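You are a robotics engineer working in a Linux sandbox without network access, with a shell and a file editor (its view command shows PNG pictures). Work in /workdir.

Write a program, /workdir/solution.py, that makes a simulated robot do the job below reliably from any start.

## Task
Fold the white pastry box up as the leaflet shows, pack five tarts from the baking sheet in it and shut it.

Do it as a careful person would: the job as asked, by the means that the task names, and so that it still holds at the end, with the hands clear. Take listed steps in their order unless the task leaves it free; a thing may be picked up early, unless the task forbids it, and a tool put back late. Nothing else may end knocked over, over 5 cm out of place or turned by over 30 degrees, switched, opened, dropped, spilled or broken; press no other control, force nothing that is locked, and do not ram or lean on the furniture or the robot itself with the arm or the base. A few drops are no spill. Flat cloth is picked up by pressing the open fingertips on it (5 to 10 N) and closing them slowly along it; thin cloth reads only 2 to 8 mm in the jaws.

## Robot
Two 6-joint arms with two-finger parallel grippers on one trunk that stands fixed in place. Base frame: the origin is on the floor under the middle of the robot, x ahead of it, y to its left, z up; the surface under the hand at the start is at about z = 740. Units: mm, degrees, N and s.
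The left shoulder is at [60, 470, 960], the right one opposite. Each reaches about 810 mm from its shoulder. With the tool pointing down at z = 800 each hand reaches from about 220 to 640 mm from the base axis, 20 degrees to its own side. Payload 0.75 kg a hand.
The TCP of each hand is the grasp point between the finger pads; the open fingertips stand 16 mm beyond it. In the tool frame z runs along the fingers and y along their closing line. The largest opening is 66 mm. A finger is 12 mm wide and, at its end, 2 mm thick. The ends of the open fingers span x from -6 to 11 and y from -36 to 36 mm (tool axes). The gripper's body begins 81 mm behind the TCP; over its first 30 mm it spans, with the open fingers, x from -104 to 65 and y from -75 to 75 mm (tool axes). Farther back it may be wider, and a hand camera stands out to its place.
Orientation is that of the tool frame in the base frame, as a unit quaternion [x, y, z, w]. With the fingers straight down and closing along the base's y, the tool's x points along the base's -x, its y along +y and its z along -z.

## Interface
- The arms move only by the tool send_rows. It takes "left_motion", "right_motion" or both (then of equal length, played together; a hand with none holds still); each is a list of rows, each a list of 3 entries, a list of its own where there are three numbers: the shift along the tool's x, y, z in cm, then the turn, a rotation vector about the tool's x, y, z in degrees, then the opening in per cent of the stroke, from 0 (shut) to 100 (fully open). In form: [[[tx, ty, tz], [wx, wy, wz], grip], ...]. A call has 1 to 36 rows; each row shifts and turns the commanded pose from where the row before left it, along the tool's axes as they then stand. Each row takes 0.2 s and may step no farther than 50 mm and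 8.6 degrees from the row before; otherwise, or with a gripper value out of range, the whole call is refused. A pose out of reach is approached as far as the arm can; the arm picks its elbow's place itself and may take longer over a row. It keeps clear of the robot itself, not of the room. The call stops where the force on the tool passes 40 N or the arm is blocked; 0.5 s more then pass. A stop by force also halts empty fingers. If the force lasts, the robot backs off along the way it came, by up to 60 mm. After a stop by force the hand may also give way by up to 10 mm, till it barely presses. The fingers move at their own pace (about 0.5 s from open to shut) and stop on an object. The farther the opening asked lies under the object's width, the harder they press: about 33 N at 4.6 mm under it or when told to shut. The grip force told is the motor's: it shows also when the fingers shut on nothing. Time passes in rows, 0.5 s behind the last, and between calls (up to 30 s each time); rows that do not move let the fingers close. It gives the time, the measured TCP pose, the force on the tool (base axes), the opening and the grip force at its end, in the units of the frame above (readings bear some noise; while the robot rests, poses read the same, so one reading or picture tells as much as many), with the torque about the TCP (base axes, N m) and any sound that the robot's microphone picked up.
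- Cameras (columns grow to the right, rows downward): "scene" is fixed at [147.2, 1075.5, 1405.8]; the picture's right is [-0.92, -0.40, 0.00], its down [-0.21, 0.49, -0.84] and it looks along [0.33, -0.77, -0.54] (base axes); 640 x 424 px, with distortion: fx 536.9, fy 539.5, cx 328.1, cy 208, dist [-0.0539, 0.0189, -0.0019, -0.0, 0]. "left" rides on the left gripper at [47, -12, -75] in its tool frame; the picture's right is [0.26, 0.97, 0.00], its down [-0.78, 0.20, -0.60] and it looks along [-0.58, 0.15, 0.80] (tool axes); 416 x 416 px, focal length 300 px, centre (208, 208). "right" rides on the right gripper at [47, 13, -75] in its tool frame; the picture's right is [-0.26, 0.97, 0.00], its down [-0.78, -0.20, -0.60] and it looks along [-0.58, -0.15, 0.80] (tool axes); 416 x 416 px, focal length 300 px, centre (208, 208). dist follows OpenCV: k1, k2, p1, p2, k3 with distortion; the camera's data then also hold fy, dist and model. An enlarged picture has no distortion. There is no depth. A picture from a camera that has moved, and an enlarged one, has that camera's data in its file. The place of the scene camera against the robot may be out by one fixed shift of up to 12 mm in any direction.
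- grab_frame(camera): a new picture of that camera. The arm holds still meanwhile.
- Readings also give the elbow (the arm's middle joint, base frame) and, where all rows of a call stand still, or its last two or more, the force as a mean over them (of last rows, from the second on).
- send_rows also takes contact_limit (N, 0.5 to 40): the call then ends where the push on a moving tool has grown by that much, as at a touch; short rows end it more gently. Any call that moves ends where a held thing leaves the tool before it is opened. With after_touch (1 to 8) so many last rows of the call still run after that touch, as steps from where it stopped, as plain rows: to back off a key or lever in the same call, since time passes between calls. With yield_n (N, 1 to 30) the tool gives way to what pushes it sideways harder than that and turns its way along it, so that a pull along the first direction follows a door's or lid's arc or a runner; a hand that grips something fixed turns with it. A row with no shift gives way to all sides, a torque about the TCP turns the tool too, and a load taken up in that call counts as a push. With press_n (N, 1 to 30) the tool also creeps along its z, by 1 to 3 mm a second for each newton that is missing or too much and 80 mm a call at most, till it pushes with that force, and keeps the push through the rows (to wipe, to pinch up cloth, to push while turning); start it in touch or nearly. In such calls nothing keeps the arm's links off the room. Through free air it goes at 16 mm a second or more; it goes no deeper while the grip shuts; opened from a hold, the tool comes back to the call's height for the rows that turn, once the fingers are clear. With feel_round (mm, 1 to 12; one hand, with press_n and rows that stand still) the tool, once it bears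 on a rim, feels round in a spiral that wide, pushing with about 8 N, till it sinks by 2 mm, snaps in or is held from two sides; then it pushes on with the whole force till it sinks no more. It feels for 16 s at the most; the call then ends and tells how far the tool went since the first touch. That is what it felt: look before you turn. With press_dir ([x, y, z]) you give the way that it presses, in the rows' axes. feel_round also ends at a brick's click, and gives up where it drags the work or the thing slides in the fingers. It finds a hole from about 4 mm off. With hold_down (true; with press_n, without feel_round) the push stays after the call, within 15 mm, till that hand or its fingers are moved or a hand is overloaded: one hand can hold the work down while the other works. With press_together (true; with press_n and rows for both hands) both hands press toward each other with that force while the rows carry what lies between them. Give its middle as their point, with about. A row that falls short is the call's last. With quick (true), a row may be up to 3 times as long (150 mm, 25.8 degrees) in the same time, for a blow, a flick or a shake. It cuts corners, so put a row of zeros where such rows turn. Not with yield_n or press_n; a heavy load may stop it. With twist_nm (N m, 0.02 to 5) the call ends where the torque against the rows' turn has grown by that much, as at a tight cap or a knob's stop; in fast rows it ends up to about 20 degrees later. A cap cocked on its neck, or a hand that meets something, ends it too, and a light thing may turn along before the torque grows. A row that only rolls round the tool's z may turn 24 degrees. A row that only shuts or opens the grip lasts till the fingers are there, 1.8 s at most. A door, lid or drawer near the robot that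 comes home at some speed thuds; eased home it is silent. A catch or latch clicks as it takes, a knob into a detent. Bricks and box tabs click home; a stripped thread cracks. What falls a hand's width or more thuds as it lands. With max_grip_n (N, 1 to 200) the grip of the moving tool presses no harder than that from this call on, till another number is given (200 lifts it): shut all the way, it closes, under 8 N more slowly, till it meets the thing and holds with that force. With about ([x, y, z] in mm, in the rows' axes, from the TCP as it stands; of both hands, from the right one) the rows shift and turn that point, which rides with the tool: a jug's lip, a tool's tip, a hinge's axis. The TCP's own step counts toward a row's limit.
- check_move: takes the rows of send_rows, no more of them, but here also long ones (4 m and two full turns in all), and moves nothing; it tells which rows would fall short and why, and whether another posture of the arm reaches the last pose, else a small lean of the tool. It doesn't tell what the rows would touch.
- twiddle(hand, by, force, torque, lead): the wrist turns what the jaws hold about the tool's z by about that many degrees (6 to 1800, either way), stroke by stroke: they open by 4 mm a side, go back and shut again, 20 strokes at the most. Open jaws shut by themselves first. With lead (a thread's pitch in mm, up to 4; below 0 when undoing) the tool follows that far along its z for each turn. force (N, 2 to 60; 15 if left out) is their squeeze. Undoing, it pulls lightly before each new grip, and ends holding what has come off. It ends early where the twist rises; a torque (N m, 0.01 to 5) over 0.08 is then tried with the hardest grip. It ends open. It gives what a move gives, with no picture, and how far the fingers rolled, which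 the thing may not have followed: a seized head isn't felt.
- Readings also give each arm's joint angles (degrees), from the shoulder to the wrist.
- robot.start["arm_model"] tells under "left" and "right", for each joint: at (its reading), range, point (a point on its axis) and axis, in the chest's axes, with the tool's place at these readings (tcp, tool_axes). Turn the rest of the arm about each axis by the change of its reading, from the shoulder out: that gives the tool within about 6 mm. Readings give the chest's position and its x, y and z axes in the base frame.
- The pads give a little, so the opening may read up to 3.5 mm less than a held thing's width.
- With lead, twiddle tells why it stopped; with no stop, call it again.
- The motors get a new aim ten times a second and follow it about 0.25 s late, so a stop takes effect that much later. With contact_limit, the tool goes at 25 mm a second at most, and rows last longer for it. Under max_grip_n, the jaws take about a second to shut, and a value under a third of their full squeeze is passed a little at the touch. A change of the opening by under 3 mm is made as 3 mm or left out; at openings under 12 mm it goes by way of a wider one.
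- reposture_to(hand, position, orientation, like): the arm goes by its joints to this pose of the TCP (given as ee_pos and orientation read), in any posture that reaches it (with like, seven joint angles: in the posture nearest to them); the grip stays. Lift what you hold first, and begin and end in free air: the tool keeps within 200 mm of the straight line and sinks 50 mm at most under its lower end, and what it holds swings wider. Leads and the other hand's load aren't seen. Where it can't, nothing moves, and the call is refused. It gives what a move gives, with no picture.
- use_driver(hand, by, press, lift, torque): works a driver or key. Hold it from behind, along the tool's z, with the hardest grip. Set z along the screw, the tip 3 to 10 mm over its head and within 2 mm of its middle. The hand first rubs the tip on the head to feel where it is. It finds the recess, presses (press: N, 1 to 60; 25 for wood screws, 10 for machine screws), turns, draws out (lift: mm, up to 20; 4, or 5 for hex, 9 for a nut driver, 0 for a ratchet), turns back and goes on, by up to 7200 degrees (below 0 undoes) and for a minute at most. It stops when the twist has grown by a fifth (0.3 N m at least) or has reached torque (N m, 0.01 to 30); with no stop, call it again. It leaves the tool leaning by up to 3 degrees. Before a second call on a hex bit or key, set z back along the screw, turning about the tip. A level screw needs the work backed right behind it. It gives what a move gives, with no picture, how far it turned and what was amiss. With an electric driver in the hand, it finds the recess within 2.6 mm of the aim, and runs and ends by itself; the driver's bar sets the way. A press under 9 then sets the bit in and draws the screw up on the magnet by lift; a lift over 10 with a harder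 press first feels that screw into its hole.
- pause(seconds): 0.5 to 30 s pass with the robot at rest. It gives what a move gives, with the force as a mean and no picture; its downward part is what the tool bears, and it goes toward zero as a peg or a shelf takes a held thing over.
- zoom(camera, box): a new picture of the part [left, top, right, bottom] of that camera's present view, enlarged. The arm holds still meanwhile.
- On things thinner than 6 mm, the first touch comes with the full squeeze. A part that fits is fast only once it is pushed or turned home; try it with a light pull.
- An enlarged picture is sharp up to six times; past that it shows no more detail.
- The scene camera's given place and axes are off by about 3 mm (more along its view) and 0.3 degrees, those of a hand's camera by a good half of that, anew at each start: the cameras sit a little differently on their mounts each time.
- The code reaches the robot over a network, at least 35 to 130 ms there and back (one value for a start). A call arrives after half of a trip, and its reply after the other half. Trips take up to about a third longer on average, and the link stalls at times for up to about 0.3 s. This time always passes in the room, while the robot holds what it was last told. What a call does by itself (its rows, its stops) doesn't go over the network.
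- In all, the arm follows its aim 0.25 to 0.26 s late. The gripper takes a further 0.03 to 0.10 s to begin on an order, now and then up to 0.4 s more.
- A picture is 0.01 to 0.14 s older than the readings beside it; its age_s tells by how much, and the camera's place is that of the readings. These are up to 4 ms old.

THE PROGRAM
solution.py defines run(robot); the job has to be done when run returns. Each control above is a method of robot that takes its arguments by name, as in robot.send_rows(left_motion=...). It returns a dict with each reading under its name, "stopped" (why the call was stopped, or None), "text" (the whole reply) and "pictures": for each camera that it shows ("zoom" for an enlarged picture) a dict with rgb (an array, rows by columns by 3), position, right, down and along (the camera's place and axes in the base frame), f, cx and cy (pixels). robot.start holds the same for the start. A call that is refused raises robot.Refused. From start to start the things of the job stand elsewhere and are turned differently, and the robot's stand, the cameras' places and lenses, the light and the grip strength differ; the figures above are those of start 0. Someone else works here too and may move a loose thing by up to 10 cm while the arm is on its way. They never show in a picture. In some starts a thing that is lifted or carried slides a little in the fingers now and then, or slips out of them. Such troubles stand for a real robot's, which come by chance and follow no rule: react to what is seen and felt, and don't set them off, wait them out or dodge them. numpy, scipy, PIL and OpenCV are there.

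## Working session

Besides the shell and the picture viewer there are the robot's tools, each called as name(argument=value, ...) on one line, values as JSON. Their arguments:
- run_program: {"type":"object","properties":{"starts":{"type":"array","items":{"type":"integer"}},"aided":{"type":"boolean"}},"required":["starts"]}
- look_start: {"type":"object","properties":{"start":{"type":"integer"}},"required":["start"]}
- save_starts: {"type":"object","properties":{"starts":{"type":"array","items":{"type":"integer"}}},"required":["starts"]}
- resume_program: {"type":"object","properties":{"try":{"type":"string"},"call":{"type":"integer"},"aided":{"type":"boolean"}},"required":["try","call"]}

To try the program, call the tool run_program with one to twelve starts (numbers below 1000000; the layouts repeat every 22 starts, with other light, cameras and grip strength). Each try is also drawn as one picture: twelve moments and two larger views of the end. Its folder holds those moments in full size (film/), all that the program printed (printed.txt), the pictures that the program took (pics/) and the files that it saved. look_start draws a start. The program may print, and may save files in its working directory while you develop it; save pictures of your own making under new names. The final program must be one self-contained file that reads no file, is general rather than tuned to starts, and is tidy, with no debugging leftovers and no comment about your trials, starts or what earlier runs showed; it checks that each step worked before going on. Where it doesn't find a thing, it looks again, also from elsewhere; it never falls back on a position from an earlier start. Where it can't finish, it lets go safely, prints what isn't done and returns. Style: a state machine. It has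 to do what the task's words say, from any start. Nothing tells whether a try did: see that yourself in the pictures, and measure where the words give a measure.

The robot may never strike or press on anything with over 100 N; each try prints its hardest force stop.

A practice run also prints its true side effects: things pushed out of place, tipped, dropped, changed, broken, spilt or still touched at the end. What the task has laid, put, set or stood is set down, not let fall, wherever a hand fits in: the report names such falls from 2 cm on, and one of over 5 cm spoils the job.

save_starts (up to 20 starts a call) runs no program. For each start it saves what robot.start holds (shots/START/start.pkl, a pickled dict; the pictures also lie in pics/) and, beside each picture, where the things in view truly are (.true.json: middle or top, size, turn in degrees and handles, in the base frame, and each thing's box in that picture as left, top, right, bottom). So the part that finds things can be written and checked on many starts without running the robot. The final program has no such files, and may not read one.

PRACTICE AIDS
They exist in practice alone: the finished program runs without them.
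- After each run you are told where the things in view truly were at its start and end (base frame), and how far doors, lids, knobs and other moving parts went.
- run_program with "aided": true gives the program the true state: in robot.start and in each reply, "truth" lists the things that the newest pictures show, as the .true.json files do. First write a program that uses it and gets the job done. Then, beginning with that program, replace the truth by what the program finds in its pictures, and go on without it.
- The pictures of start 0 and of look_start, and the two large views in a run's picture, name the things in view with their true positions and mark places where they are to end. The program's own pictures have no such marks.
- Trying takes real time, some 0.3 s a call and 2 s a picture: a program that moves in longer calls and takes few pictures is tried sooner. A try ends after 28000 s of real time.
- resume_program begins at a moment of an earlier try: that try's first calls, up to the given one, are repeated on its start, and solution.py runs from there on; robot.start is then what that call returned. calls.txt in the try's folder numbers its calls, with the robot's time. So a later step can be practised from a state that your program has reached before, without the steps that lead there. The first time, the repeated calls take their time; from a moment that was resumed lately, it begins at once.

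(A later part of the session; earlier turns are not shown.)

run_program(starts=[44,45,46,47,48,49,50,51,55,57,58,64])

```text
start 44: the program ran to its end; ended at 1066 s after 578 calls; force stops 0; side effects: none; picture: runs/074_start44/film.png
truly, at the start (base frame, mm): white pastry box middle [317.0, 130.0, 741.0], turned -100.0 degrees; tart middle [375.0, -88.0, 753.0], turned -27.0 degrees; white pastry box inside top [319.0, 130.0, 743.0], turned -100.0 degrees; tart middle [314.0, -153.0, 753.0], turned -67.0 degrees; tart middle [299.0, -65.0, 753.0], turned -107.0 degrees; tart middle [452.0, -112.0, 753.0], turned 53.0 degrees; tart middle [390.0, -177.0, 753.0], turned 13.0 degrees; white pastry box back wall middle [413.0, 113.0, 741.0], turned to -0.0 degrees (shut 90.0, open 0.0); white pastry box right side middle [296.0, 10.0, 741.0], turned to 0.0 degrees (shut 90.0, open 0.0); white pastry box front wall middle [222.0, 147.0, 741.0], turned to -0.0 degrees (shut 90.0, open 0.0); baking sheet middle [364.0, -127.0, 744.0], turned -107.0 degrees; white pastry box right back ear middle [391.0, -6.0, 741.0], turned to 0.0 degrees (shut 90.0, open 0.0); white pastry box wall top middle [197.0, 151.0, 741.0], turned to -0.0 degrees (shut 90.0, open 0.0); white pastry box left side middle [339.0, 250.0, 741.0], turned to 0.0 degrees (shut 90.0, open 0.0); white pastry box right front ear middle [198.0, 28.0, 741.0], turned to -0.0 degrees (shut 90.0, open 0.0); white pastry box left back ear middle [433.0, 233.0, 741.0], turned to 0.0 degrees (shut 90.0, open 0.0)
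truly, at the end (base frame, mm): white pastry box middle [373.0, 88.0, 741.0], turned 1.0 degrees; white pastry box back wall middle [372.0, 164.0, 764.0], turned to 87.1 degrees (shut 90.0, open 0.0); white pastry box lid middle [373.0, 96.0, 788.0], turned to 91.9 degrees (shut 90.0, open 0.0); white pastry box left lid wing middle [278.0, 92.0, 771.0], turned to 90.0 degrees (shut 90.0, open 0.0); baking sheet middle [367.0, -130.0, 744.0], turned -108.0 degrees; white pastry box left side middle [274.0, 87.0, 764.0], turned to 89.8 degrees (shut 90.0, open 0.0); white pastry box right lid wing middle [467.0, 93.0, 771.0], turned to 90.4 degrees (shut 90.0, open 0.0); white pastry box wall top middle [373.0, 17.0, 787.0], turned to 89.4 degrees (shut 90.0, open 0.0); white pastry box lid flap middle [373.0, 26.0, 771.0], turned to 87.4 degrees (shut 90.0, open 0.0); white pastry box right side middle [472.0, 89.0, 764.0], turned to 89.7 degrees (shut 90.0, open 0.0); white pastry box left front ear middle [303.0, 17.0, 764.0], turned to 89.6 degrees (shut 90.0, open 0.0); white pastry box inner wall middle [373.0, 21.0, 764.0], turned to 89.7 degrees (shut 90.0, open 0.0); white pastry box front wall middle [373.0, 14.0, 764.0], turned to 89.3 degrees (shut 90.0, open 0.0)
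truly, parts that move: white pastry box back wall turns from 90 (shut) to 0 (open) degrees: -0 at the start, -0.7 to 90.6 on the way, 87.1 at the end; white pastry box right side turns from 90 (shut) to 0 (open) degrees: 0 at the start, -0.1 to 152 on the way, 89.7 at the end; white pastry box front wall turns from 90 (shut) to 0 (open) degrees: -0 at the start, -0 to 90.6 on the way, 89.3 at the end; white pastry box right back ear turns from 90 (shut) to 0 (open) degrees: 0 at the start, -49.3 to 154 on the way, 89.4 at the end; white pastry box wall top turns from 90 (shut) to 0 (open) degrees: -0 at the start, -0 to 98.4 on the way, 89.4 at the end; white pastry box left side turns from 90 (shut) to 0 (open) degrees: 0 at the start, -0.1 to 152.5 on the way, 89.8 at the end; white pastry box right front ear turns from 90 (shut) to 0 (open) degrees: -0 at the start, -49.3 to 151.2 on the way, 89.6 at the end; white pastry box left back ear turns from 90 (shut) to 0 (open) degrees: 0 at the start, -50.5 to 153.4 on the way, 89.4 at the end

start 45: the program ran to its end; ended at 1041 s after 572 calls; force stops 0; side effects: none; picture: runs/074_start45/film.png
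truly, at the start (base frame, mm): white pastry box middle [402.0, 285.0, 741.0], turned -93.0 degrees; tart middle [316.0, -176.0, 753.0], turned 3.0 degrees; white pastry box inside top [404.0, 285.0, 743.0], turned -93.0 degrees; tart middle [312.0, -96.0, 753.0], turned 83.0 degrees; tart middle [394.0, -132.0, 753.0], turned 43.0 degrees; tart middle [308.0, -16.0, 753.0], turned 163.0 degrees; tart middle [390.0, -52.0, 753.0], turned 123.0 degrees; baking sheet middle [352.0, -94.0, 744.0], turned 3.0 degrees; white pastry box right side middle [396.0, 164.0, 741.0], turned to 0.0 degrees (shut 90.0, open 0.0); white pastry box right front ear middle [297.0, 169.0, 741.0], turned to -0.0 degrees (shut 90.0, open 0.0); white pastry box front wall middle [305.0, 290.0, 741.0], turned to -0.0 degrees (shut 90.0, open 0.0); white pastry box wall top middle [280.0, 291.0, 741.0], turned to -0.0 degrees (shut 90.0, open 0.0); white pastry box inner wall middle [254.0, 293.0, 741.0], turned to 0.0 degrees (shut 90.0, open 0.0); white pastry box right back ear middle [492.0, 160.0, 741.0], turned to 0.0 degrees (shut 90.0, open 0.0); white pastry box back wall middle [499.0, 281.0, 741.0], turned to -0.0 degrees (shut 90.0, open 0.0); white pastry box left side middle [408.0, 407.0, 741.0], turned to 0.0 degrees (shut 90.0, open 0.0)
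truly, at the end (base frame, mm): white pastry box middle [377.0, 131.0, 741.0], turned -1.0 degrees; white pastry box left back ear middle [305.0, 203.0, 764.0], turned to 89.4 degrees (shut 90.0, open 0.0); white pastry box back wall middle [378.0, 206.0, 764.0], turned to 87.0 degrees (shut 90.0, open 0.0); white pastry box lid middle [377.0, 138.0, 788.0], turned to 91.5 degrees (shut 90.0, open 0.0); white pastry box left lid wing middle [282.0, 137.0, 771.0], turned to 89.8 degrees (shut 90.0, open 0.0); white pastry box left side middle [278.0, 133.0, 764.0], turned to 90.0 degrees (shut 90.0, open 0.0); baking sheet middle [349.0, -101.0, 744.0], turned 3.0 degrees; white pastry box wall top middle [376.0, 60.0, 787.0], turned to 88.8 degrees (shut 90.0, open 0.0); white pastry box lid flap middle [376.0, 68.0, 772.0], turned to 87.7 degrees (shut 90.0, open 0.0); white pastry box right lid wing middle [472.0, 134.0, 771.0], turned to 89.5 degrees (shut 90.0, open 0.0); white pastry box inner wall middle [376.0, 64.0, 765.0], turned to 90.3 degrees (shut 90.0, open 0.0); white pastry box front wall middle [376.0, 57.0, 764.0], turned to 89.3 degrees (shut 90.0, open 0.0); white pastry box right side middle [476.0, 130.0, 764.0], turned to 89.7 degrees (shut 90.0, open 0.0)
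truly, parts that move: white pastry box right side turns from 90 (shut) to 0 (open) degrees: 0 at the start, 0 to 153.9 on the way, 89.7 at the end; white pastry box right front ear turns from 90 (shut) to 0 (open) degrees: -0 at the start, -55.6 to 150.5 on the way, 89.6 at the end; white pastry box front wall turns from 90 (shut) to 0 (open) degrees: -0 at the start, -0 to 90.6 on the way, 89.3 at the end; white pastry box wall top turns from 90 (shut) to 0 (open) degrees: -0 at the start, -0 to 98.5 on the way, 88.8 at the end; white pastry box inner wall turns from 90 (shut) to 0 (open) degrees: 0 at the start, 0 to 107.1 on the way, 90.3 at the end; white pastry box right back ear turns from 90 (shut) to 0 (open) degrees: 0 at the start, -55.6 to 151.4 on the way, 89.4 at the end; white pastry box back wall turns from 90 (shut) to 0 (open) degrees: -0 at the start, -0.7 to 90.6 on the way, 87 at the end; white pastry box left side turns from 90 (shut) to 0 (open) degrees: 0 at the start, 0 to 154.8 on the way, 90 at the end

start 46: the program ran to its end; ended at 1038 s after 550 calls; force stops 1, the hardest at 40 N; side effects: none; picture: runs/074_start46/film.png
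truly, at the start (base frame, mm): white pastry box middle [387.0, 241.0, 741.0], turned -88.0 degrees; tart middle [484.0, -177.0, 753.0], turned -16.0 degrees; white pastry box inside top [388.0, 241.0, 743.0], turned -88.0 degrees; tart middle [478.0, -97.0, 753.0], turned -96.0 degrees; tart middle [401.0, -143.0, 753.0], turned -56.0 degrees; tart middle [396.0, -63.0, 753.0], turned -136.0 degrees; tart middle [473.0, -17.0, 753.0], turned -176.0 degrees; baking sheet middle [438.0, -100.0, 744.0], turned -176.0 degrees; white pastry box right side middle [390.0, 119.0, 741.0], turned to 0.0 degrees (shut 90.0, open 0.0); white pastry box front wall middle [290.0, 238.0, 741.0], turned to -0.0 degrees (shut 90.0, open 0.0); white pastry box wall top middle [264.0, 238.0, 741.0], turned to -0.0 degrees (shut 90.0, open 0.0); white pastry box right front ear middle [291.0, 117.0, 741.0], turned to -0.0 degrees (shut 90.0, open 0.0); white pastry box back wall middle [483.0, 244.0, 741.0], turned to -0.0 degrees (shut 90.0, open 0.0); white pastry box inner wall middle [239.0, 237.0, 741.0], turned to 0.0 degrees (shut 90.0, open 0.0); white pastry box right back ear middle [486.0, 122.0, 741.0], turned to 0.0 degrees (shut 90.0, open 0.0); white pastry box left side middle [383.0, 363.0, 741.0], turned to 0.0 degrees (shut 90.0, open 0.0)
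truly, at the end (base frame, mm): white pastry box middle [383.0, 128.0, 741.0], turned -2.0 degrees; white pastry box back wall middle [385.0, 203.0, 764.0], turned to 87.0 degrees (shut 90.0, open 0.0); white pastry box lid middle [383.0, 135.0, 788.0], turned to 91.5 degrees (shut 90.0, open 0.0); white pastry box left lid wing middle [288.0, 135.0, 771.0], turned to 90.5 degrees (shut 90.0, open 0.0); white pastry box left side middle [284.0, 132.0, 764.0], turned to 89.7 degrees (shut 90.0, open 0.0); white pastry box wall top middle [380.0, 57.0, 787.0], turned to 88.8 degrees (shut 90.0, open 0.0); white pastry box left front ear middle [310.0, 60.0, 764.0], turned to 89.6 degrees (shut 90.0, open 0.0); white pastry box lid flap middle [380.0, 65.0, 772.0], turned to 87.7 degrees (shut 90.0, open 0.0); white pastry box right lid wing middle [477.0, 128.0, 771.0], turned to 89.8 degrees (shut 90.0, open 0.0); white pastry box inner wall middle [380.0, 61.0, 765.0], turned to 90.3 degrees (shut 90.0, open 0.0); white pastry box front wall middle [380.0, 54.0, 764.0], turned to 89.3 degrees (shut 90.0, open 0.0); white pastry box right side middle [482.0, 124.0, 764.0], turned to 89.6 degrees (shut 90.0, open 0.0); baking sheet middle [434.0, -101.0, 744.0], turned -176.0 degrees
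truly, parts that move: white pastry box right side turns from 90 (shut) to 0 (open) degrees: 0 at the start, 0 to 154.1 on the way, 89.6 at the end; white pastry box front wall turns from 90 (shut) to 0 (open) degrees: -0 at the start, -0 to 90.6 on the way, 89.3 at the end; white pastry box wall top turns from 90 (shut) to 0 (open) degrees: -0 at the start, -0 to 98.4 on the way, 88.8 at the end; white pastry box right front ear turns from 90 (shut) to 0 (open) degrees: -0 at the start, -56.3 to 151.7 on the way, 89.6 at the end; white pastry box back wall turns from 90 (shut) to 0 (open) degrees: -0 at the start, -0.7 to 90.6 on the way, 87 at the end; white pastry box inner wall turns from 90 (shut) to 0 (open) degrees: 0 at the start, 0 to 109.4 on the way, 90.3 at the end; white pastry box right back ear turns from 90 (shut) to 0 (open) degrees: 0 at the start, -56.3 to 152.8 on the way, 89.3 at the end; white pastry box left side turns from 90 (shut) to 0 (open) degrees: 0 at the start, 0 to 151.5 on the way, 89.7 at the end
While pushing the tabs home: a move was stopped: stopped in row 10 (left hand): the force on the tool passed its limit at 40 N (the readings are from after the stop); the commanded pose is now the measured one

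start 47: the program ran to its end; ended at 1013 s after 555 calls; force stops 0; side effects: none; picture: runs/074_start47/film.png
truly, at the start (base frame, mm): white pastry box middle [433.0, 244.0, 741.0], turned -67.0 degrees; tart middle [324.0, -3.0, 753.0], turned 176.0 degrees; white pastry box inside top [434.0, 245.0, 743.0], turned -67.0 degrees; tart middle [412.0, -20.0, 753.0], turned 136.0 degrees; tart middle [368.0, -157.0, 753.0], turned 16.0 degrees; tart middle [434.0, -96.0, 753.0], turned 56.0 degrees; tart middle [346.0, -80.0, 753.0], turned 96.0 degrees; baking sheet middle [384.0, -69.0, 744.0], turned 16.0 degrees; white pastry box inner wall middle [296.0, 187.0, 741.0], turned to 0.0 degrees (shut 90.0, open 0.0); white pastry box wall top middle [320.0, 197.0, 741.0], turned to -0.0 degrees (shut 90.0, open 0.0); white pastry box right front ear middle [388.0, 94.0, 741.0], turned to -0.0 degrees (shut 90.0, open 0.0); white pastry box front wall middle [344.0, 207.0, 741.0], turned to -0.0 degrees (shut 90.0, open 0.0); white pastry box left front ear middle [294.0, 318.0, 741.0], turned to -0.0 degrees (shut 90.0, open 0.0); white pastry box right side middle [480.0, 132.0, 741.0], turned to 0.0 degrees (shut 90.0, open 0.0); white pastry box left side middle [386.0, 356.0, 741.0], turned to 0.0 degrees (shut 90.0, open 0.0); white pastry box back wall middle [522.0, 281.0, 741.0], turned to -0.0 degrees (shut 90.0, open 0.0)
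truly, at the end (base frame, mm): white pastry box middle [387.0, 172.0, 741.0], turned -2.0 degrees; white pastry box left back ear middle [316.0, 246.0, 764.0], turned to 89.4 degrees (shut 90.0, open 0.0); white pastry box left lid wing middle [293.0, 179.0, 771.0], turned to 90.3 degrees (shut 90.0, open 0.0); white pastry box lid middle [388.0, 180.0, 788.0], turned to 91.5 degrees (shut 90.0, open 0.0); white pastry box back wall middle [390.0, 248.0, 764.0], turned to 87.0 degrees (shut 90.0, open 0.0); white pastry box left side middle [288.0, 175.0, 764.0], turned to 89.9 degrees (shut 90.0, open 0.0); white pastry box wall top middle [385.0, 101.0, 787.0], turned to 88.9 degrees (shut 90.0, open 0.0); white pastry box lid flap middle [386.0, 110.0, 772.0], turned to 87.7 degrees (shut 90.0, open 0.0); white pastry box inner wall middle [385.0, 105.0, 765.0], turned to 90.2 degrees (shut 90.0, open 0.0); white pastry box front wall middle [385.0, 98.0, 764.0], turned to 89.3 degrees (shut 90.0, open 0.0); white pastry box right lid wing middle [482.0, 173.0, 771.0], turned to 90.1 degrees (shut 90.0, open 0.0); white pastry box right side middle [487.0, 169.0, 764.0], turned to 89.6 degrees (shut 90.0, open 0.0); baking sheet middle [388.0, -71.0, 744.0], turned 16.0 degrees
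truly, parts that move: white pastry box inner wall turns from 90 (shut) to 0 (open) degrees: 0 at the start, -1.5 to 109 on the way, 90.2 at the end; white pastry box wall top turns from 90 (shut) to 0 (open) degrees: -0 at the start, -0.1 to 98.4 on the way, 88.9 at the end; white pastry box right front ear turns from 90 (shut) to 0 (open) degrees: -0 at the start, -54.8 to 152.7 on the way, 89.6 at the end; white pastry box front wall turns from 90 (shut) to 0 (open) degrees: -0 at the start, -0 to 90.6 on the way, 89.3 at the end; white pastry box left front ear turns from 90 (shut) to 0 (open) degrees: -0 at the start, -55.9 to 150.9 on the way, 89.6 at the end; white pastry box right side turns from 90 (shut) to 0 (open) degrees: 0 at the start, -0.1 to 153.6 on the way, 89.6 at the end; white pastry box left side turns from 90 (shut) to 0 (open) degrees: 0 at the start, -0.1 to 153.9 on the way, 89.9 at the end; white pastry box back wall turns from 90 (shut) to 0 (open) degrees: -0 at the start, -0.7 to 90.6 on the way, 87 at the end

start 48: the program ran to its end; ended at 1039 s after 558 calls; force stops 0; side effects: none; picture: runs/074_start48/film.png
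truly, at the start (base frame, mm): white pastry box middle [365.0, 339.0, 741.0], turned -87.0 degrees; tart middle [331.0, -10.0, 753.0], turned -164.0 degrees; white pastry box inside top [367.0, 340.0, 743.0], turned -87.0 degrees; tart middle [424.0, -140.0, 753.0], turned 36.0 degrees; tart middle [466.0, -61.0, 753.0], turned 76.0 degrees; tart middle [378.0, -75.0, 753.0], turned 116.0 degrees; tart middle [419.0, 4.0, 753.0], turned 156.0 degrees; baking sheet middle [410.0, -52.0, 744.0], turned 36.0 degrees; white pastry box right side middle [370.0, 218.0, 741.0], turned to 0.0 degrees (shut 90.0, open 0.0); white pastry box right back ear middle [466.0, 222.0, 741.0], turned to 0.0 degrees (shut 90.0, open 0.0); white pastry box back wall middle [462.0, 344.0, 741.0], turned to -0.0 degrees (shut 90.0, open 0.0); white pastry box right front ear middle [271.0, 214.0, 741.0], turned to -0.0 degrees (shut 90.0, open 0.0); white pastry box front wall middle [268.0, 335.0, 741.0], turned to -0.0 degrees (shut 90.0, open 0.0); white pastry box right lid wing middle [561.0, 237.0, 741.0], turned to 0.0 degrees (shut 90.0, open 0.0); white pastry box lid middle [553.0, 348.0, 741.0], turned to 0.0 degrees (shut 90.0, open 0.0); white pastry box wall top middle [242.0, 334.0, 741.0], turned to -0.0 degrees (shut 90.0, open 0.0)
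truly, at the end (base frame, mm): white pastry box middle [384.0, 201.0, 741.0], turned -2.0 degrees; white pastry box left back ear middle [313.0, 274.0, 764.0], turned to 89.4 degrees (shut 90.0, open 0.0); white pastry box left lid wing middle [290.0, 208.0, 770.0], turned to 90.4 degrees (shut 90.0, open 0.0); white pastry box lid middle [384.0, 208.0, 787.0], turned to 92.3 degrees (shut 90.0, open 0.0); white pastry box left side middle [285.0, 204.0, 764.0], turned to 90.5 degrees (shut 90.0, open 0.0); white pastry box back wall middle [386.0, 276.0, 764.0], turned to 87.1 degrees (shut 90.0, open 0.0); white pastry box wall top middle [382.0, 130.0, 787.0], turned to 89.5 degrees (shut 90.0, open 0.0); white pastry box lid flap middle [382.0, 138.0, 770.0], turned to 87.1 degrees (shut 90.0, open 0.0); white pastry box inner wall middle [382.0, 134.0, 764.0], turned to 89.6 degrees (shut 90.0, open 0.0); white pastry box front wall middle [382.0, 126.0, 764.0], turned to 89.3 degrees (shut 90.0, open 0.0); white pastry box right lid wing middle [478.0, 202.0, 770.0], turned to 90.4 degrees (shut 90.0, open 0.0); white pastry box right side middle [483.0, 198.0, 764.0], turned to 89.9 degrees (shut 90.0, open 0.0); baking sheet middle [412.0, -51.0, 744.0], turned 35.0 degrees
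truly, parts that move: white pastry box right side turns from 90 (shut) to 0 (open) degrees: 0 at the start, -0.1 to 155.5 on the way, 89.9 at the end; white pastry box right back ear turns from 90 (shut) to 0 (open) degrees: 0 at the start, -61 to 151.2 on the way, 89.4 at the end; white pastry box back wall turns from 90 (shut) to 0 (open) degrees: -0 at the start, -0.7 to 90.6 on the way, 87.1 at the end; white pastry box right front ear turns from 90 (shut) to 0 (open) degrees: -0 at the start, -61 to 150.2 on the way, 89.6 at the end; white pastry box front wall turns from 90 (shut) to 0 (open) degrees: -0 at the start, -0 to 90.6 on the way, 89.3 at the end; white pastry box right lid wing turns from 90 (shut) to 0 (open) degrees: 0 at the start, 0 to 92.8 on the way, 90.4 at the end; white pastry box lid turns from 90 (shut) to 0 (open) degrees: 0 at the start, -0.1 to 92.3 on the way, 92.3 at the end; white pastry box wall top turns from 90 (shut) to 0 (open) degrees: -0 at the start, -0 to 98.6 on the way, 89.5 at the end
While pushing the tabs home: a move was stopped: stopped in row 1 (left hand): the held thing left the tool; the commanded pose is now the measured one

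start 49: the program ran to its end; ended at 1001 s after 570 calls; force stops 0; side effects: none; picture: runs/074_start49/film.png
truly, at the start (base frame, mm): white pastry box middle [396.0, 208.0, 741.0], turned -77.0 degrees; tart middle [370.0, -147.0, 753.0], turned -7.0 degrees; white pastry box inside top [398.0, 208.0, 743.0], turned -77.0 degrees; tart middle [286.0, -117.0, 753.0], turned -47.0 degrees; tart middle [428.0, -92.0, 753.0], turned 73.0 degrees; tart middle [402.0, -7.0, 753.0], turned 113.0 degrees; tart middle [344.0, -62.0, 753.0], turned 33.0 degrees; baking sheet middle [371.0, -91.0, 744.0], turned -47.0 degrees; white pastry box front wall middle [302.0, 186.0, 741.0], turned to -0.0 degrees (shut 90.0, open 0.0); white pastry box wall top middle [277.0, 180.0, 741.0], turned to -0.0 degrees (shut 90.0, open 0.0); white pastry box right front ear middle [327.0, 67.0, 741.0], turned to -0.0 degrees (shut 90.0, open 0.0); white pastry box inner wall middle [252.0, 174.0, 741.0], turned to 0.0 degrees (shut 90.0, open 0.0); white pastry box right side middle [424.0, 89.0, 741.0], turned to 0.0 degrees (shut 90.0, open 0.0); white pastry box left front ear middle [271.0, 303.0, 741.0], turned to -0.0 degrees (shut 90.0, open 0.0); white pastry box back wall middle [490.0, 230.0, 741.0], turned to -0.0 degrees (shut 90.0, open 0.0); white pastry box left side middle [368.0, 326.0, 741.0], turned to 0.0 degrees (shut 90.0, open 0.0)
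truly, at the end (base frame, mm): white pastry box middle [379.0, 154.0, 741.0], turned -1.0 degrees; white pastry box left back ear middle [307.0, 226.0, 763.0], turned to 89.4 degrees (shut 90.0, open 0.0); white pastry box back wall middle [380.0, 229.0, 764.0], turned to 87.1 degrees (shut 90.0, open 0.0); white pastry box lid middle [379.0, 161.0, 788.0], turned to 91.7 degrees (shut 90.0, open 0.0); white pastry box left lid wing middle [285.0, 159.0, 771.0], turned to 91.1 degrees (shut 90.0, open 0.0); white pastry box left side middle [280.0, 155.0, 764.0], turned to 91.0 degrees (shut 90.0, open 0.0); white pastry box wall top middle [378.0, 83.0, 787.0], turned to 89.2 degrees (shut 90.0, open 0.0); white pastry box lid flap middle [378.0, 91.0, 771.0], turned to 87.5 degrees (shut 90.0, open 0.0); white pastry box inner wall middle [378.0, 87.0, 765.0], turned to 89.9 degrees (shut 90.0, open 0.0); white pastry box right lid wing middle [474.0, 157.0, 771.0], turned to 89.9 degrees (shut 90.0, open 0.0); white pastry box front wall middle [378.0, 80.0, 764.0], turned to 89.3 degrees (shut 90.0, open 0.0); white pastry box right side middle [478.0, 153.0, 764.0], turned to 89.8 degrees (shut 90.0, open 0.0); baking sheet middle [372.0, -93.0, 744.0], turned -47.0 degrees
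truly, parts that move: white pastry box front wall turns from 90 (shut) to 0 (open) degrees: -0 at the start, -0 to 90.6 on the way, 89.3 at the end; white pastry box wall top turns from 90 (shut) to 0 (open) degrees: -0 at the start, -0 to 98.7 on the way, 89.2 at the end; white pastry box right front ear turns from 90 (shut) to 0 (open) degrees: -0 at the start, -60.8 to 151.3 on the way, 89.6 at the end; white pastry box inner wall turns from 90 (shut) to 0 (open) degrees: 0 at the start, 0 to 109.3 on the way, 89.9 at the end; white pastry box right side turns from 90 (shut) to 0 (open) degrees: 0 at the start, -0.1 to 155.4 on the way, 89.8 at the end; white pastry box left front ear turns from 90 (shut) to 0 (open) degrees: -0 at the start, -70.6 to 152 on the way, 89.6 at the end; white pastry box back wall turns from 90 (shut) to 0 (open) degrees: -0 at the start, -0.7 to 90.6 on the way, 87.1 at the end; white pastry box left side turns from 90 (shut) to 0 (open) degrees: 0 at the start, -0.1 to 158.4 on the way, 91 at the end

start 50: the program ran to its end; ended at 1112 s after 602 calls; force stops 0; side effects: none; picture: runs/074_start50/film.png
truly, at the start (base frame, mm): white pastry box middle [377.0, 318.0, 741.0], turned -90.0 degrees; tart middle [514.0, -13.0, 753.0], turned -53.0 degrees; white pastry box inside top [378.0, 318.0, 743.0], turned -90.0 degrees; tart middle [489.0, -99.0, 753.0], turned -13.0 degrees; tart middle [455.0, 41.0, 753.0], turned -133.0 degrees; tart middle [430.0, -45.0, 753.0], turned -93.0 degrees; tart middle [572.0, -68.0, 753.0], turned 27.0 degrees; white pastry box right side middle [377.0, 197.0, 741.0], turned to 0.0 degrees (shut 90.0, open 0.0); white pastry box back wall middle [474.0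, 318.0, 741.0], turned to -0.0 degrees (shut 90.0, open 0.0); white pastry box right back ear middle [473.0, 197.0, 741.0], turned to 0.0 degrees (shut 90.0, open 0.0); white pastry box front wall middle [280.0, 318.0, 741.0], turned to -0.0 degrees (shut 90.0, open 0.0); white pastry box right front ear middle [278.0, 197.0, 741.0], turned to -0.0 degrees (shut 90.0, open 0.0); white pastry box wall top middle [254.0, 318.0, 741.0], turned to -0.0 degrees (shut 90.0, open 0.0); white pastry box inner wall middle [229.0, 318.0, 741.0], turned to 0.0 degrees (shut 90.0, open 0.0); white pastry box left side middle [377.0, 440.0, 741.0], turned to 0.0 degrees (shut 90.0, open 0.0); white pastry box lid middle [565.0, 318.0, 741.0], turned to 0.0 degrees (shut 90.0, open 0.0)
truly, at the end (base frame, mm): white pastry box middle [378.0, 203.0, 741.0], turned -1.0 degrees; tart middle [334.0, 181.0, 752.0], turned -47.0 degrees; white pastry box lid middle [378.0, 211.0, 787.0], turned to 92.2 degrees (shut 90.0, open 0.0); white pastry box left lid wing middle [284.0, 210.0, 770.0], turned to 89.7 degrees (shut 90.0, open 0.0); white pastry box left side middle [279.0, 206.0, 764.0], turned to 90.0 degrees (shut 90.0, open 0.0); white pastry box back wall middle [380.0, 279.0, 764.0], turned to 87.1 degrees (shut 90.0, open 0.0); white pastry box wall top middle [376.0, 132.0, 787.0], turned to 88.3 degrees (shut 90.0, open 0.0); white pastry box left front ear middle [306.0, 134.0, 764.0], turned to 89.6 degrees (shut 90.0, open 0.0); white pastry box lid flap middle [377.0, 141.0, 770.0], turned to 87.2 degrees (shut 90.0, open 0.0); white pastry box inner wall middle [377.0, 136.0, 765.0], turned to 90.8 degrees (shut 90.0, open 0.0); white pastry box front wall middle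 [376.0, 129.0, 764.0], turned to 89.3 degrees (shut 90.0, open 0.0); white pastry box right lid wing middle [473.0, 205.0, 770.0], turned to 89.7 degrees (shut 90.0, open 0.0); white pastry box right side middle [477.0, 201.0, 764.0], turned to 89.4 degrees (shut 90.0, open 0.0); baking sheet middle [489.0, -41.0, 744.0], turned -134.0 degrees
truly, parts that move: white pastry box right side turns from 90 (shut) to 0 (open) degrees: 0 at the start, -0.1 to 150.5 on the way, 89.4 at the end; white pastry box back wall turns from 90 (shut) to 0 (open) degrees: -0 at the start, -0.7 to 90.6 on the way, 87.1 at the end; white pastry box right back ear turns from 90 (shut) to 0 (open) degrees: 0 at the start, -43.5 to 154.5 on the way, 89.3 at the end; white pastry box front wall turns from 90 (shut) to 0 (open) degrees: -0 at the start, -0 to 90.6 on the way, 89.3 at the end; white pastry box right front ear turns from 90 (shut) to 0 (open) degrees: -0 at the start, -43.5 to 152.1 on the way, 89.6 at the end; white pastry box wall top turns from 90 (shut) to 0 (open) degrees: -0 at the start, -0 to 98.5 on the way, 88.3 at the end; white pastry box inner wall turns from 90 (shut) to 0 (open) degrees: 0 at the start, 0 to 109.2 on the way, 90.8 at the end; white pastry box left side turns from 90 (shut) to 0 (open) degrees: 0 at the start, -0.1 to 155.9 on the way, 90 at the end

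start 51: the program ran to its end; ended at 1039 s after 534 calls; force stops 0; side effects: none; picture: runs/074_start51/film.png
truly, at the start (base frame, mm): white pastry box middle [323.0, 147.0, 741.0], turned -58.0 degrees; tart middle [346.0, -352.0, 753.0], turned 5.0 degrees; white pastry box inside top [324.0, 148.0, 743.0], turned -58.0 degrees; tart middle [422.0, -305.0, 753.0], turned 45.0 degrees; tart middle [332.0, -193.0, 753.0], turned 165.0 degrees; tart middle [415.0, -226.0, 753.0], turned 125.0 degrees; tart middle [339.0, -273.0, 753.0], turned 85.0 degrees; white pastry box right side middle [388.0, 44.0, 741.0], turned to 0.0 degrees (shut 90.0, open 0.0); white pastry box right front ear middle [304.0, -9.0, 741.0], turned to -0.0 degrees (shut 90.0, open 0.0); white pastry box front wall middle [241.0, 95.0, 741.0], turned to -0.0 degrees (shut 90.0, open 0.0); white pastry box right back ear middle [469.0, 95.0, 741.0], turned to 0.0 degrees (shut 90.0, open 0.0); white pastry box wall top middle [219.0, 81.0, 741.0], turned to -0.0 degrees (shut 90.0, open 0.0); white pastry box inner wall middle [198.0, 68.0, 741.0], turned to 0.0 degrees (shut 90.0, open 0.0); white pastry box back wall middle [405.0, 198.0, 741.0], turned to -0.0 degrees (shut 90.0, open 0.0); baking sheet middle [379.0, -269.0, 744.0], turned 5.0 degrees; white pastry box right lid wing middle [544.0, 154.0, 741.0], turned to 0.0 degrees (shut 90.0, open 0.0)
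truly, at the end (base frame, mm): white pastry box middle [378.0, -39.0, 741.0], turned -2.0 degrees; baking sheet middle [380.0, -270.0, 744.0], turned 6.0 degrees; white pastry box wall top middle [376.0, -110.0, 787.0], turned to 89.5 degrees (shut 90.0, open 0.0); white pastry box left front ear middle [306.0, -107.0, 764.0], turned to 89.6 degrees (shut 90.0, open 0.0); white pastry box front wall middle [376.0, -113.0, 764.0], turned to 89.3 degrees (shut 90.0, open 0.0); white pastry box lid flap middle [377.0, -101.0, 771.0], turned to 87.6 degrees (shut 90.0, open 0.0); white pastry box inner wall middle [377.0, -106.0, 764.0], turned to 89.6 degrees (shut 90.0, open 0.0); white pastry box lid middle [379.0, -31.0, 788.0], turned to 91.6 degrees (shut 90.0, open 0.0); white pastry box left lid wing middle [284.0, -32.0, 771.0], turned to 90.4 degrees (shut 90.0, open 0.0); white pastry box left side middle [280.0, -36.0, 764.0], turned to 90.0 degrees (shut 90.0, open 0.0); white pastry box back wall middle [381.0, 37.0, 764.0], turned to 87.1 degrees (shut 90.0, open 0.0); white pastry box right lid wing middle [473.0, -37.0, 771.0], turned to 90.3 degrees (shut 90.0, open 0.0); white pastry box right side middle [477.0, -41.0, 764.0], turned to 90.2 degrees (shut 90.0, open 0.0)
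truly, parts that move: white pastry box right side turns from 90 (shut) to 0 (open) degrees: 0 at the start, 0 to 156.4 on the way, 90.2 at the end; white pastry box right front ear turns from 90 (shut) to 0 (open) degrees: -0 at the start, -63.9 to 151.4 on the way, 89.6 at the end; white pastry box front wall turns from 90 (shut) to 0 (open) degrees: -0 at the start, -0.3 to 90.6 on the way, 89.3 at the end; white pastry box right back ear turns from 90 (shut) to 0 (open) degrees: 0 at the start, -63.9 to 150.4 on the way, 89.4 at the end; white pastry box wall top turns from 90 (shut) to 0 (open) degrees: -0 at the start, -0 to 98.5 on the way, 89.5 at the end; white pastry box inner wall turns from 90 (shut) to 0 (open) degrees: 0 at the start, 0 to 109.5 on the way, 89.6 at the end; white pastry box back wall turns from 90 (shut) to 0 (open) degrees: -0 at the start, -0.8 to 90.6 on the way, 87.1 at the end; white pastry box right lid wing turns from 90 (shut) to 0 (open) degrees: 0 at the start, 0 to 95.1 on the way, 90.3 at the end

start 55: the program ran to its end; ended at 1018 s after 572 calls; force stops 2, the hardest at 40 N; side effects: none; picture: runs/074_start55/film.png
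truly, at the start (base frame, mm): white pastry box middle [347.0, 117.0, 741.0], turned -72.0 degrees; tart middle [454.0, -216.0, 753.0], turned 5.0 degrees; white pastry box inside top [349.0, 118.0, 743.0], turned -72.0 degrees; tart middle [381.0, -183.0, 753.0], turned -75.0 degrees; tart middle [523.0, -160.0, 753.0], turned 45.0 degrees; tart middle [451.0, -126.0, 753.0], turned -35.0 degrees; tart middle [378.0, -93.0, 753.0], turned -115.0 degrees; baking sheet middle [434.0, -163.0, 744.0], turned -115.0 degrees; white pastry box front wall middle [255.0, 87.0, 741.0], turned to -0.0 degrees (shut 90.0, open 0.0); white pastry box wall top middle [231.0, 79.0, 741.0], turned to -0.0 degrees (shut 90.0, open 0.0); white pastry box inner wall middle [207.0, 71.0, 741.0], turned to 0.0 degrees (shut 90.0, open 0.0); white pastry box right front ear middle [291.0, -29.0, 741.0], turned to -0.0 degrees (shut 90.0, open 0.0); white pastry box right side middle [385.0, 2.0, 741.0], turned to 0.0 degrees (shut 90.0, open 0.0); white pastry box left front ear middle [215.0, 201.0, 741.0], turned to -0.0 degrees (shut 90.0, open 0.0); white pastry box left side middle [309.0, 233.0, 741.0], turned to 0.0 degrees (shut 90.0, open 0.0); white pastry box back wall middle [439.0, 147.0, 741.0], turned to -0.0 degrees (shut 90.0, open 0.0)
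truly, at the end (base frame, mm): white pastry box middle [387.0, 66.0, 741.0], turned -2.0 degrees; white pastry box back wall middle [389.0, 142.0, 764.0], turned to 87.0 degrees (shut 90.0, open 0.0); white pastry box left lid wing middle [292.0, 73.0, 772.0], turned to 90.2 degrees (shut 90.0, open 0.0); white pastry box lid middle [387.0, 74.0, 789.0], turned to 90.9 degrees (shut 90.0, open 0.0); baking sheet middle [436.0, -167.0, 744.0], turned -115.0 degrees; white pastry box left side middle [288.0, 69.0, 764.0], turned to 90.0 degrees (shut 90.0, open 0.0); white pastry box right lid wing middle [481.0, 68.0, 772.0], turned to 89.6 degrees (shut 90.0, open 0.0); white pastry box wall top middle [385.0, -5.0, 787.0], turned to 88.9 degrees (shut 90.0, open 0.0); white pastry box lid flap middle [385.0, 4.0, 773.0], turned to 88.1 degrees (shut 90.0, open 0.0); white pastry box left front ear middle [314.0, -3.0, 764.0], turned to 89.6 degrees (shut 90.0, open 0.0); white pastry box right side middle [486.0, 64.0, 764.0], turned to 89.8 degrees (shut 90.0, open 0.0); white pastry box front wall middle [385.0, -8.0, 764.0], turned to 89.3 degrees (shut 90.0, open 0.0); white pastry box inner wall middle [385.0, -1.0, 765.0], turned to 90.2 degrees (shut 90.0, open 0.0); leaflet middle [517.0, 597.0, 873.0], turned -93.0 degrees
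truly, parts that move: white pastry box front wall turns from 90 (shut) to 0 (open) degrees: -0 at the start, -0 to 90.6 on the way, 89.3 at the end; white pastry box wall top turns from 90 (shut) to 0 (open) degrees: -0 at the start, -0 to 98.5 on the way, 88.9 at the end; white pastry box inner wall turns from 90 (shut) to 0 (open) degrees: 0 at the start, 0 to 109.1 on the way, 90.2 at the end; white pastry box right front ear turns from 90 (shut) to 0 (open) degrees: -0 at the start, -55.2 to 152.3 on the way, 89.6 at the end; white pastry box right side turns from 90 (shut) to 0 (open) degrees: 0 at the start, 0 to 153.7 on the way, 89.8 at the end; white pastry box left front ear turns from 90 (shut) to 0 (open) degrees: -0 at the start, -68.5 to 149.6 on the way, 89.6 at the end; white pastry box left side turns from 90 (shut) to 0 (open) degrees: 0 at the start, -0.1 to 157.8 on the way, 90 at the end; white pastry box back wall turns from 90 (shut) to 0 (open) degrees: -0 at the start, -1 to 90.6 on the way, 87 at the end
While pushing the tabs home: a move was stopped: stopped in row 10 (left hand): the force on the tool passed its limit at 40 N (the readings are from after the stop); the commanded pose is now the measured one

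start 57: the program ran to its end; ended at 1038 s after 583 calls; force stops 0; side effects: none; picture: runs/074_start57/film.png
truly, at the start (base frame, mm): white pastry box middle [332.0, 233.0, 741.0], turned -122.0 degrees; tart middle [483.0, -57.0, 753.0], turned -141.0 degrees; white pastry box inside top [334.0, 233.0, 743.0], turned -122.0 degrees; tart middle [584.0, -182.0, 753.0], turned 19.0 degrees; tart middle [496.0, -201.0, 753.0], turned -21.0 degrees; tart middle [533.0, -120.0, 753.0], turned -61.0 degrees; tart middle [446.0, -139.0, 753.0], turned -101.0 degrees; white pastry box back wall middle [414.0, 182.0, 741.0], turned to -0.0 degrees (shut 90.0, open 0.0); baking sheet middle [502.0, -145.0, 744.0], turned -141.0 degrees; white pastry box right back ear middle [349.0, 79.0, 741.0], turned to 0.0 degrees (shut 90.0, open 0.0); white pastry box lid middle [492.0, 133.0, 741.0], turned to 0.0 degrees (shut 90.0, open 0.0); white pastry box right side middle [267.0, 130.0, 741.0], turned to 0.0 degrees (shut 90.0, open 0.0); white pastry box left back ear middle [478.0, 285.0, 741.0], turned to 0.0 degrees (shut 90.0, open 0.0); white pastry box right lid wing middle [435.0, 37.0, 741.0], turned to 0.0 degrees (shut 90.0, open 0.0); white pastry box left side middle [397.0, 336.0, 741.0], turned to 0.0 degrees (shut 90.0, open 0.0); white pastry box front wall middle [250.0, 285.0, 741.0], turned to -0.0 degrees (shut 90.0, open 0.0)
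truly, at the end (base frame, mm): white pastry box middle [383.0, 108.0, 741.0], turned -2.0 degrees; white pastry box left back ear middle [311.0, 181.0, 764.0], turned to 89.4 degrees (shut 90.0, open 0.0); white pastry box back wall middle [385.0, 183.0, 764.0], turned to 86.9 degrees (shut 90.0, open 0.0); white pastry box lid middle [383.0, 115.0, 790.0], turned to 90.5 degrees (shut 90.0, open 0.0); white pastry box left lid wing middle [288.0, 115.0, 773.0], turned to 90.0 degrees (shut 90.0, open 0.0); white pastry box left side middle [284.0, 111.0, 764.0], turned to 89.9 degrees (shut 90.0, open 0.0); white pastry box wall top middle [381.0, 37.0, 787.0], turned to 89.3 degrees (shut 90.0, open 0.0); white pastry box lid flap middle [381.0, 45.0, 774.0], turned to 88.5 degrees (shut 90.0, open 0.0); white pastry box right lid wing middle [478.0, 109.0, 773.0], turned to 89.5 degrees (shut 90.0, open 0.0); white pastry box inner wall middle [381.0, 41.0, 765.0], turned to 89.8 degrees (shut 90.0, open 0.0); white pastry box right side middle [482.0, 105.0, 764.0], turned to 89.6 degrees (shut 90.0, open 0.0); white pastry box front wall middle [380.0, 34.0, 764.0], turned to 89.3 degrees (shut 90.0, open 0.0); baking sheet middle [500.0, -148.0, 744.0], turned -142.0 degrees
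truly, parts that move: white pastry box back wall turns from 90 (shut) to 0 (open) degrees: -0 at the start, -0.7 to 90.6 on the way, 86.9 at the end; white pastry box right back ear turns from 90 (shut) to 0 (open) degrees: 0 at the start, -52.7 to 154.4 on the way, 89.3 at the end; white pastry box lid turns from 90 (shut) to 0 (open) degrees: 0 at the start, -0.1 to 90.5 on the way, 90.5 at the end; white pastry box right side turns from 90 (shut) to 0 (open) degrees: 0 at the start, -0.1 to 153 on the way, 89.6 at the end; white pastry box left back ear turns from 90 (shut) to 0 (open) degrees: 0 at the start, -62.5 to 151.9 on the way, 89.4 at the end; white pastry box right lid wing turns from 90 (shut) to 0 (open) degrees: 0 at the start, 0 to 91.8 on the way, 89.5 at the end; white pastry box left side turns from 90 (shut) to 0 (open) degrees: 0 at the start, -0.1 to 155.9 on the way, 89.9 at the end; white pastry box front wall turns from 90 (shut) to 0 (open) degrees: -0 at the start, -0 to 90.6 on the way, 89.3 at the end

start 58: the program ran to its end; ended at 1050 s after 572 calls; force stops 1, the hardest at 40 N; side effects: none; picture: runs/074_start58/film.png
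truly, at the start (base frame, mm): white pastry box middle [293.0, 112.0, 741.0], turned -72.0 degrees; tart middle [303.0, -139.0, 753.0], turned -168.0 degrees; white pastry box inside top [295.0, 112.0, 743.0], turned -72.0 degrees; tart middle [435.0, -199.0, 753.0], turned 72.0 degrees; tart middle [345.0, -207.0, 753.0], turned 112.0 degrees; tart middle [392.0, -131.0, 753.0], turned 152.0 degrees; tart middle [388.0, -275.0, 753.0], turned 32.0 degrees; baking sheet middle [379.0, -186.0, 744.0], turned 32.0 degrees; white pastry box right side middle [330.0, -4.0, 741.0], turned to 0.0 degrees (shut 90.0, open 0.0); white pastry box right back ear middle [422.0, 26.0, 741.0], turned to 0.0 degrees (shut 90.0, open 0.0); white pastry box back wall middle [385.0, 142.0, 741.0], turned to -0.0 degrees (shut 90.0, open 0.0); white pastry box right front ear middle [236.0, -34.0, 741.0], turned to -0.0 degrees (shut 90.0, open 0.0); white pastry box front wall middle [201.0, 82.0, 741.0], turned to -0.0 degrees (shut 90.0, open 0.0); white pastry box right lid wing middle [509.0, 64.0, 741.0], turned to 0.0 degrees (shut 90.0, open 0.0); white pastry box lid middle [472.0, 170.0, 741.0], turned to -0.0 degrees (shut 90.0, open 0.0); white pastry box left side middle [256.0, 228.0, 741.0], turned to 0.0 degrees (shut 90.0, open 0.0)
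truly, at the end (base frame, mm): white pastry box middle [374.0, 68.0, 741.0], turned -2.0 degrees; tart middle [329.0, 43.0, 752.0], turned 173.0 degrees; baking sheet middle [376.0, -186.0, 744.0], turned 32.0 degrees; white pastry box back wall middle [376.0, 143.0, 764.0], turned to 87.1 degrees (shut 90.0, open 0.0); white pastry box lid middle [374.0, 75.0, 787.0], turned to 92.3 degrees (shut 90.0, open 0.0); white pastry box left lid wing middle [280.0, 75.0, 770.0], turned to 90.7 degrees (shut 90.0, open 0.0); white pastry box left side middle [275.0, 71.0, 764.0], turned to 90.7 degrees (shut 90.0, open 0.0); white pastry box wall top middle [371.0, -3.0, 787.0], turned to 88.0 degrees (shut 90.0, open 0.0); white pastry box right lid wing middle [468.0, 68.0, 770.0], turned to 90.8 degrees (shut 90.0, open 0.0); white pastry box front wall middle [371.0, -7.0, 764.0], turned to 89.3 degrees (shut 90.0, open 0.0); white pastry box lid flap middle [371.0, 5.0, 770.0], turned to 87.1 degrees (shut 90.0, open 0.0); white pastry box right side middle [473.0, 64.0, 764.0], turned to 90.1 degrees (shut 90.0, open 0.0); white pastry box inner wall middle [371.0, 0.0, 765.0], turned to 91.1 degrees (shut 90.0, open 0.0); leaflet middle [630.0, 522.0, 873.0], turned -88.0 degrees
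truly, parts that move: white pastry box right side turns from 90 (shut) to 0 (open) degrees: 0 at the start, -0.1 to 158.2 on the way, 90.1 at the end; white pastry box right back ear turns from 90 (shut) to 0 (open) degrees: 0 at the start, -69.7 to 150.3 on the way, 89.4 at the end; white pastry box back wall turns from 90 (shut) to 0 (open) degrees: -0 at the start, -0.7 to 90.6 on the way, 87.1 at the end; white pastry box right front ear turns from 90 (shut) to 0 (open) degrees: -0 at the start, -69.8 to 148 on the way, 89.6 at the end; white pastry box front wall turns from 90 (shut) to 0 (open) degrees: -0 at the start, -0.2 to 90.6 on the way, 89.3 at the end; white pastry box right lid wing turns from 90 (shut) to 0 (open) degrees: 0 at the start, 0 to 95 on the way, 90.8 at the end; white pastry box lid turns from 90 (shut) to 0 (open) degrees: -0 at the start, -0.1 to 92.3 on the way, 92.3 at the end; white pastry box left side turns from 90 (shut) to 0 (open) degrees: 0 at the start, -0.1 to 158.3 on the way, 90.7 at the end
While folding the lid's wings: a move was stopped: stopped in row 7 (right hand): the force on the tool passed its limit at 40 N (the readings are from after the stop); the commanded pose is now the measured one

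start 64: the program ran to its end; ended at 1045 s after 566 calls; force stops 0; side effects: none; picture: runs/074_start64/film.png
truly, at the start (base frame, mm): white pastry box middle [307.0, 217.0, 741.0], turned -78.0 degrees; tart middle [464.0, -95.0, 753.0], turned 129.0 degrees; white pastry box inside top [309.0, 217.0, 743.0], turned -78.0 degrees; tart middle [339.0, -195.0, 753.0], turned -71.0 degrees; tart middle [320.0, -107.0, 753.0], turned -111.0 degrees; tart middle [401.0, -145.0, 753.0], turned -151.0 degrees; tart middle [383.0, -57.0, 753.0], turned 169.0 degrees; baking sheet middle [376.0, -114.0, 744.0], turned 129.0 degrees; white pastry box back wall middle [402.0, 237.0, 741.0], turned to -0.0 degrees (shut 90.0, open 0.0); white pastry box right back ear middle [427.0, 119.0, 741.0], turned to 0.0 degrees (shut 90.0, open 0.0); white pastry box right side middle [333.0, 98.0, 741.0], turned to 0.0 degrees (shut 90.0, open 0.0); white pastry box lid middle [491.0, 257.0, 741.0], turned to -0.0 degrees (shut 90.0, open 0.0); white pastry box right lid wing middle [518.0, 149.0, 741.0], turned to 0.0 degrees (shut 90.0, open 0.0); white pastry box front wall middle [212.0, 196.0, 741.0], turned to -0.0 degrees (shut 90.0, open 0.0); white pastry box left back ear middle [375.0, 356.0, 741.0], turned to 0.0 degrees (shut 90.0, open 0.0); white pastry box right front ear middle [236.0, 77.0, 741.0], turned to -0.0 degrees (shut 90.0, open 0.0)
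truly, at the end (base frame, mm): white pastry box middle [385.0, 130.0, 741.0], turned -2.0 degrees; white pastry box inside top [385.0, 131.0, 743.0], turned -2.0 degrees; white pastry box back wall middle [388.0, 205.0, 764.0], turned to 87.1 degrees (shut 90.0, open 0.0); white pastry box left lid wing middle [291.0, 136.0, 770.0], turned to 90.1 degrees (shut 90.0, open 0.0); white pastry box lid middle [386.0, 137.0, 787.0], turned to 92.3 degrees (shut 90.0, open 0.0); white pastry box left side middle [286.0, 132.0, 764.0], turned to 89.9 degrees (shut 90.0, open 0.0); baking sheet middle [377.0, -116.0, 744.0], turned 127.0 degrees; white pastry box wall top middle [383.0, 59.0, 787.0], turned to 88.4 degrees (shut 90.0, open 0.0); white pastry box lid flap middle [384.0, 67.0, 770.0], turned to 87.1 degrees (shut 90.0, open 0.0); white pastry box right lid wing middle [480.0, 131.0, 770.0], turned to 90.2 degrees (shut 90.0, open 0.0); white pastry box inner wall middle [384.0, 62.0, 765.0], turned to 90.7 degrees (shut 90.0, open 0.0); white pastry box front wall middle [383.0, 55.0, 764.0], turned to 89.3 degrees (shut 90.0, open 0.0); white pastry box right side middle [484.0, 127.0, 764.0], turned to 89.9 degrees (shut 90.0, open 0.0); leaflet middle [546.0, 621.0, 873.0], turned -72.0 degrees
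truly, parts that move: white pastry box back wall turns from 90 (shut) to 0 (open) degrees: -0 at the start, -0.7 to 90.6 on the way, 87.1 at the end; white pastry box right back ear turns from 90 (shut) to 0 (open) degrees: 0 at the start, -66.6 to 148.8 on the way, 89.4 at the end; white pastry box right side turns from 90 (shut) to 0 (open) degrees: 0 at the start, -0.1 to 157.2 on the way, 89.9 at the end; white pastry box lid turns from 90 (shut) to 0 (open) degrees: -0 at the start, -0.1 to 92.3 on the way, 92.3 at the end; white pastry box right lid wing turns from 90 (shut) to 0 (open) degrees: 0 at the start, 0 to 92.6 on the way, 90.2 at the end; white pastry box front wall turns from 90 (shut) to 0 (open) degrees: -0 at the start, -0 to 90.6 on the way, 89.3 at the end; white pastry box left back ear turns from 90 (shut) to 0 (open) degrees: 0 at the start, -56.2 to 151.6 on the way, 89.4 at the end; white pastry box right front ear turns from 90 (shut) to 0 (open) degrees: -0 at the start, -66.7 to 147.8 on the way, 89.6 at the end
```

```bash
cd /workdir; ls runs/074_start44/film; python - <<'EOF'
import glob,json,cv2,numpy as np
rows=[]
for r in sorted(glob.glob('runs/074_start*')):
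    # last right-hand picture that looks straight down on the tray before the lid is shut
    pics=sorted(glob.glob(r+'/pics/*_right.png')); lefts={int(f.split('/')[-1][:3]) for f in glob.glob(r+'/pics/*_left.png')}
    solo=[f for f in pics if int(f.split('/')[-1][:3])-1 not in lefts]
    n=[int(f.split('/')[-1][:3]) for f in solo]
    best=None
    for f,k in zip(solo,n):
        if k>430 and k<max(l for l in lefts)-15 and not any(k-200<l<k and l>n[0] and False for l in lefts):
            nxt=min(l for l in lefts if l>k)
            if nxt-k>15 and (best is None or nxt==best[1]): best=(f,nxt)
    im=cv2.resize(cv2.imread(best[0]),(340,340)); cv2.putText(im,r[-2:]+' '+best[0].split('/')[-1][:3],(5,20),0,.7,(0,255,255),2); rows.append(im)
cv2.imwrite('dev/m0.png',np.vstack([np.hstack(rows[i:i+4]) for i in (0,4,8)]))
EOF
```

```text
00_0s.png
01_33s.png
02_72s.png
03_127s.png
04_181s.png
05_254s.png
06_352s.png
07_483s.png
08_632s.png
09_790s.png
10_923s.png
11_1066s.png
```

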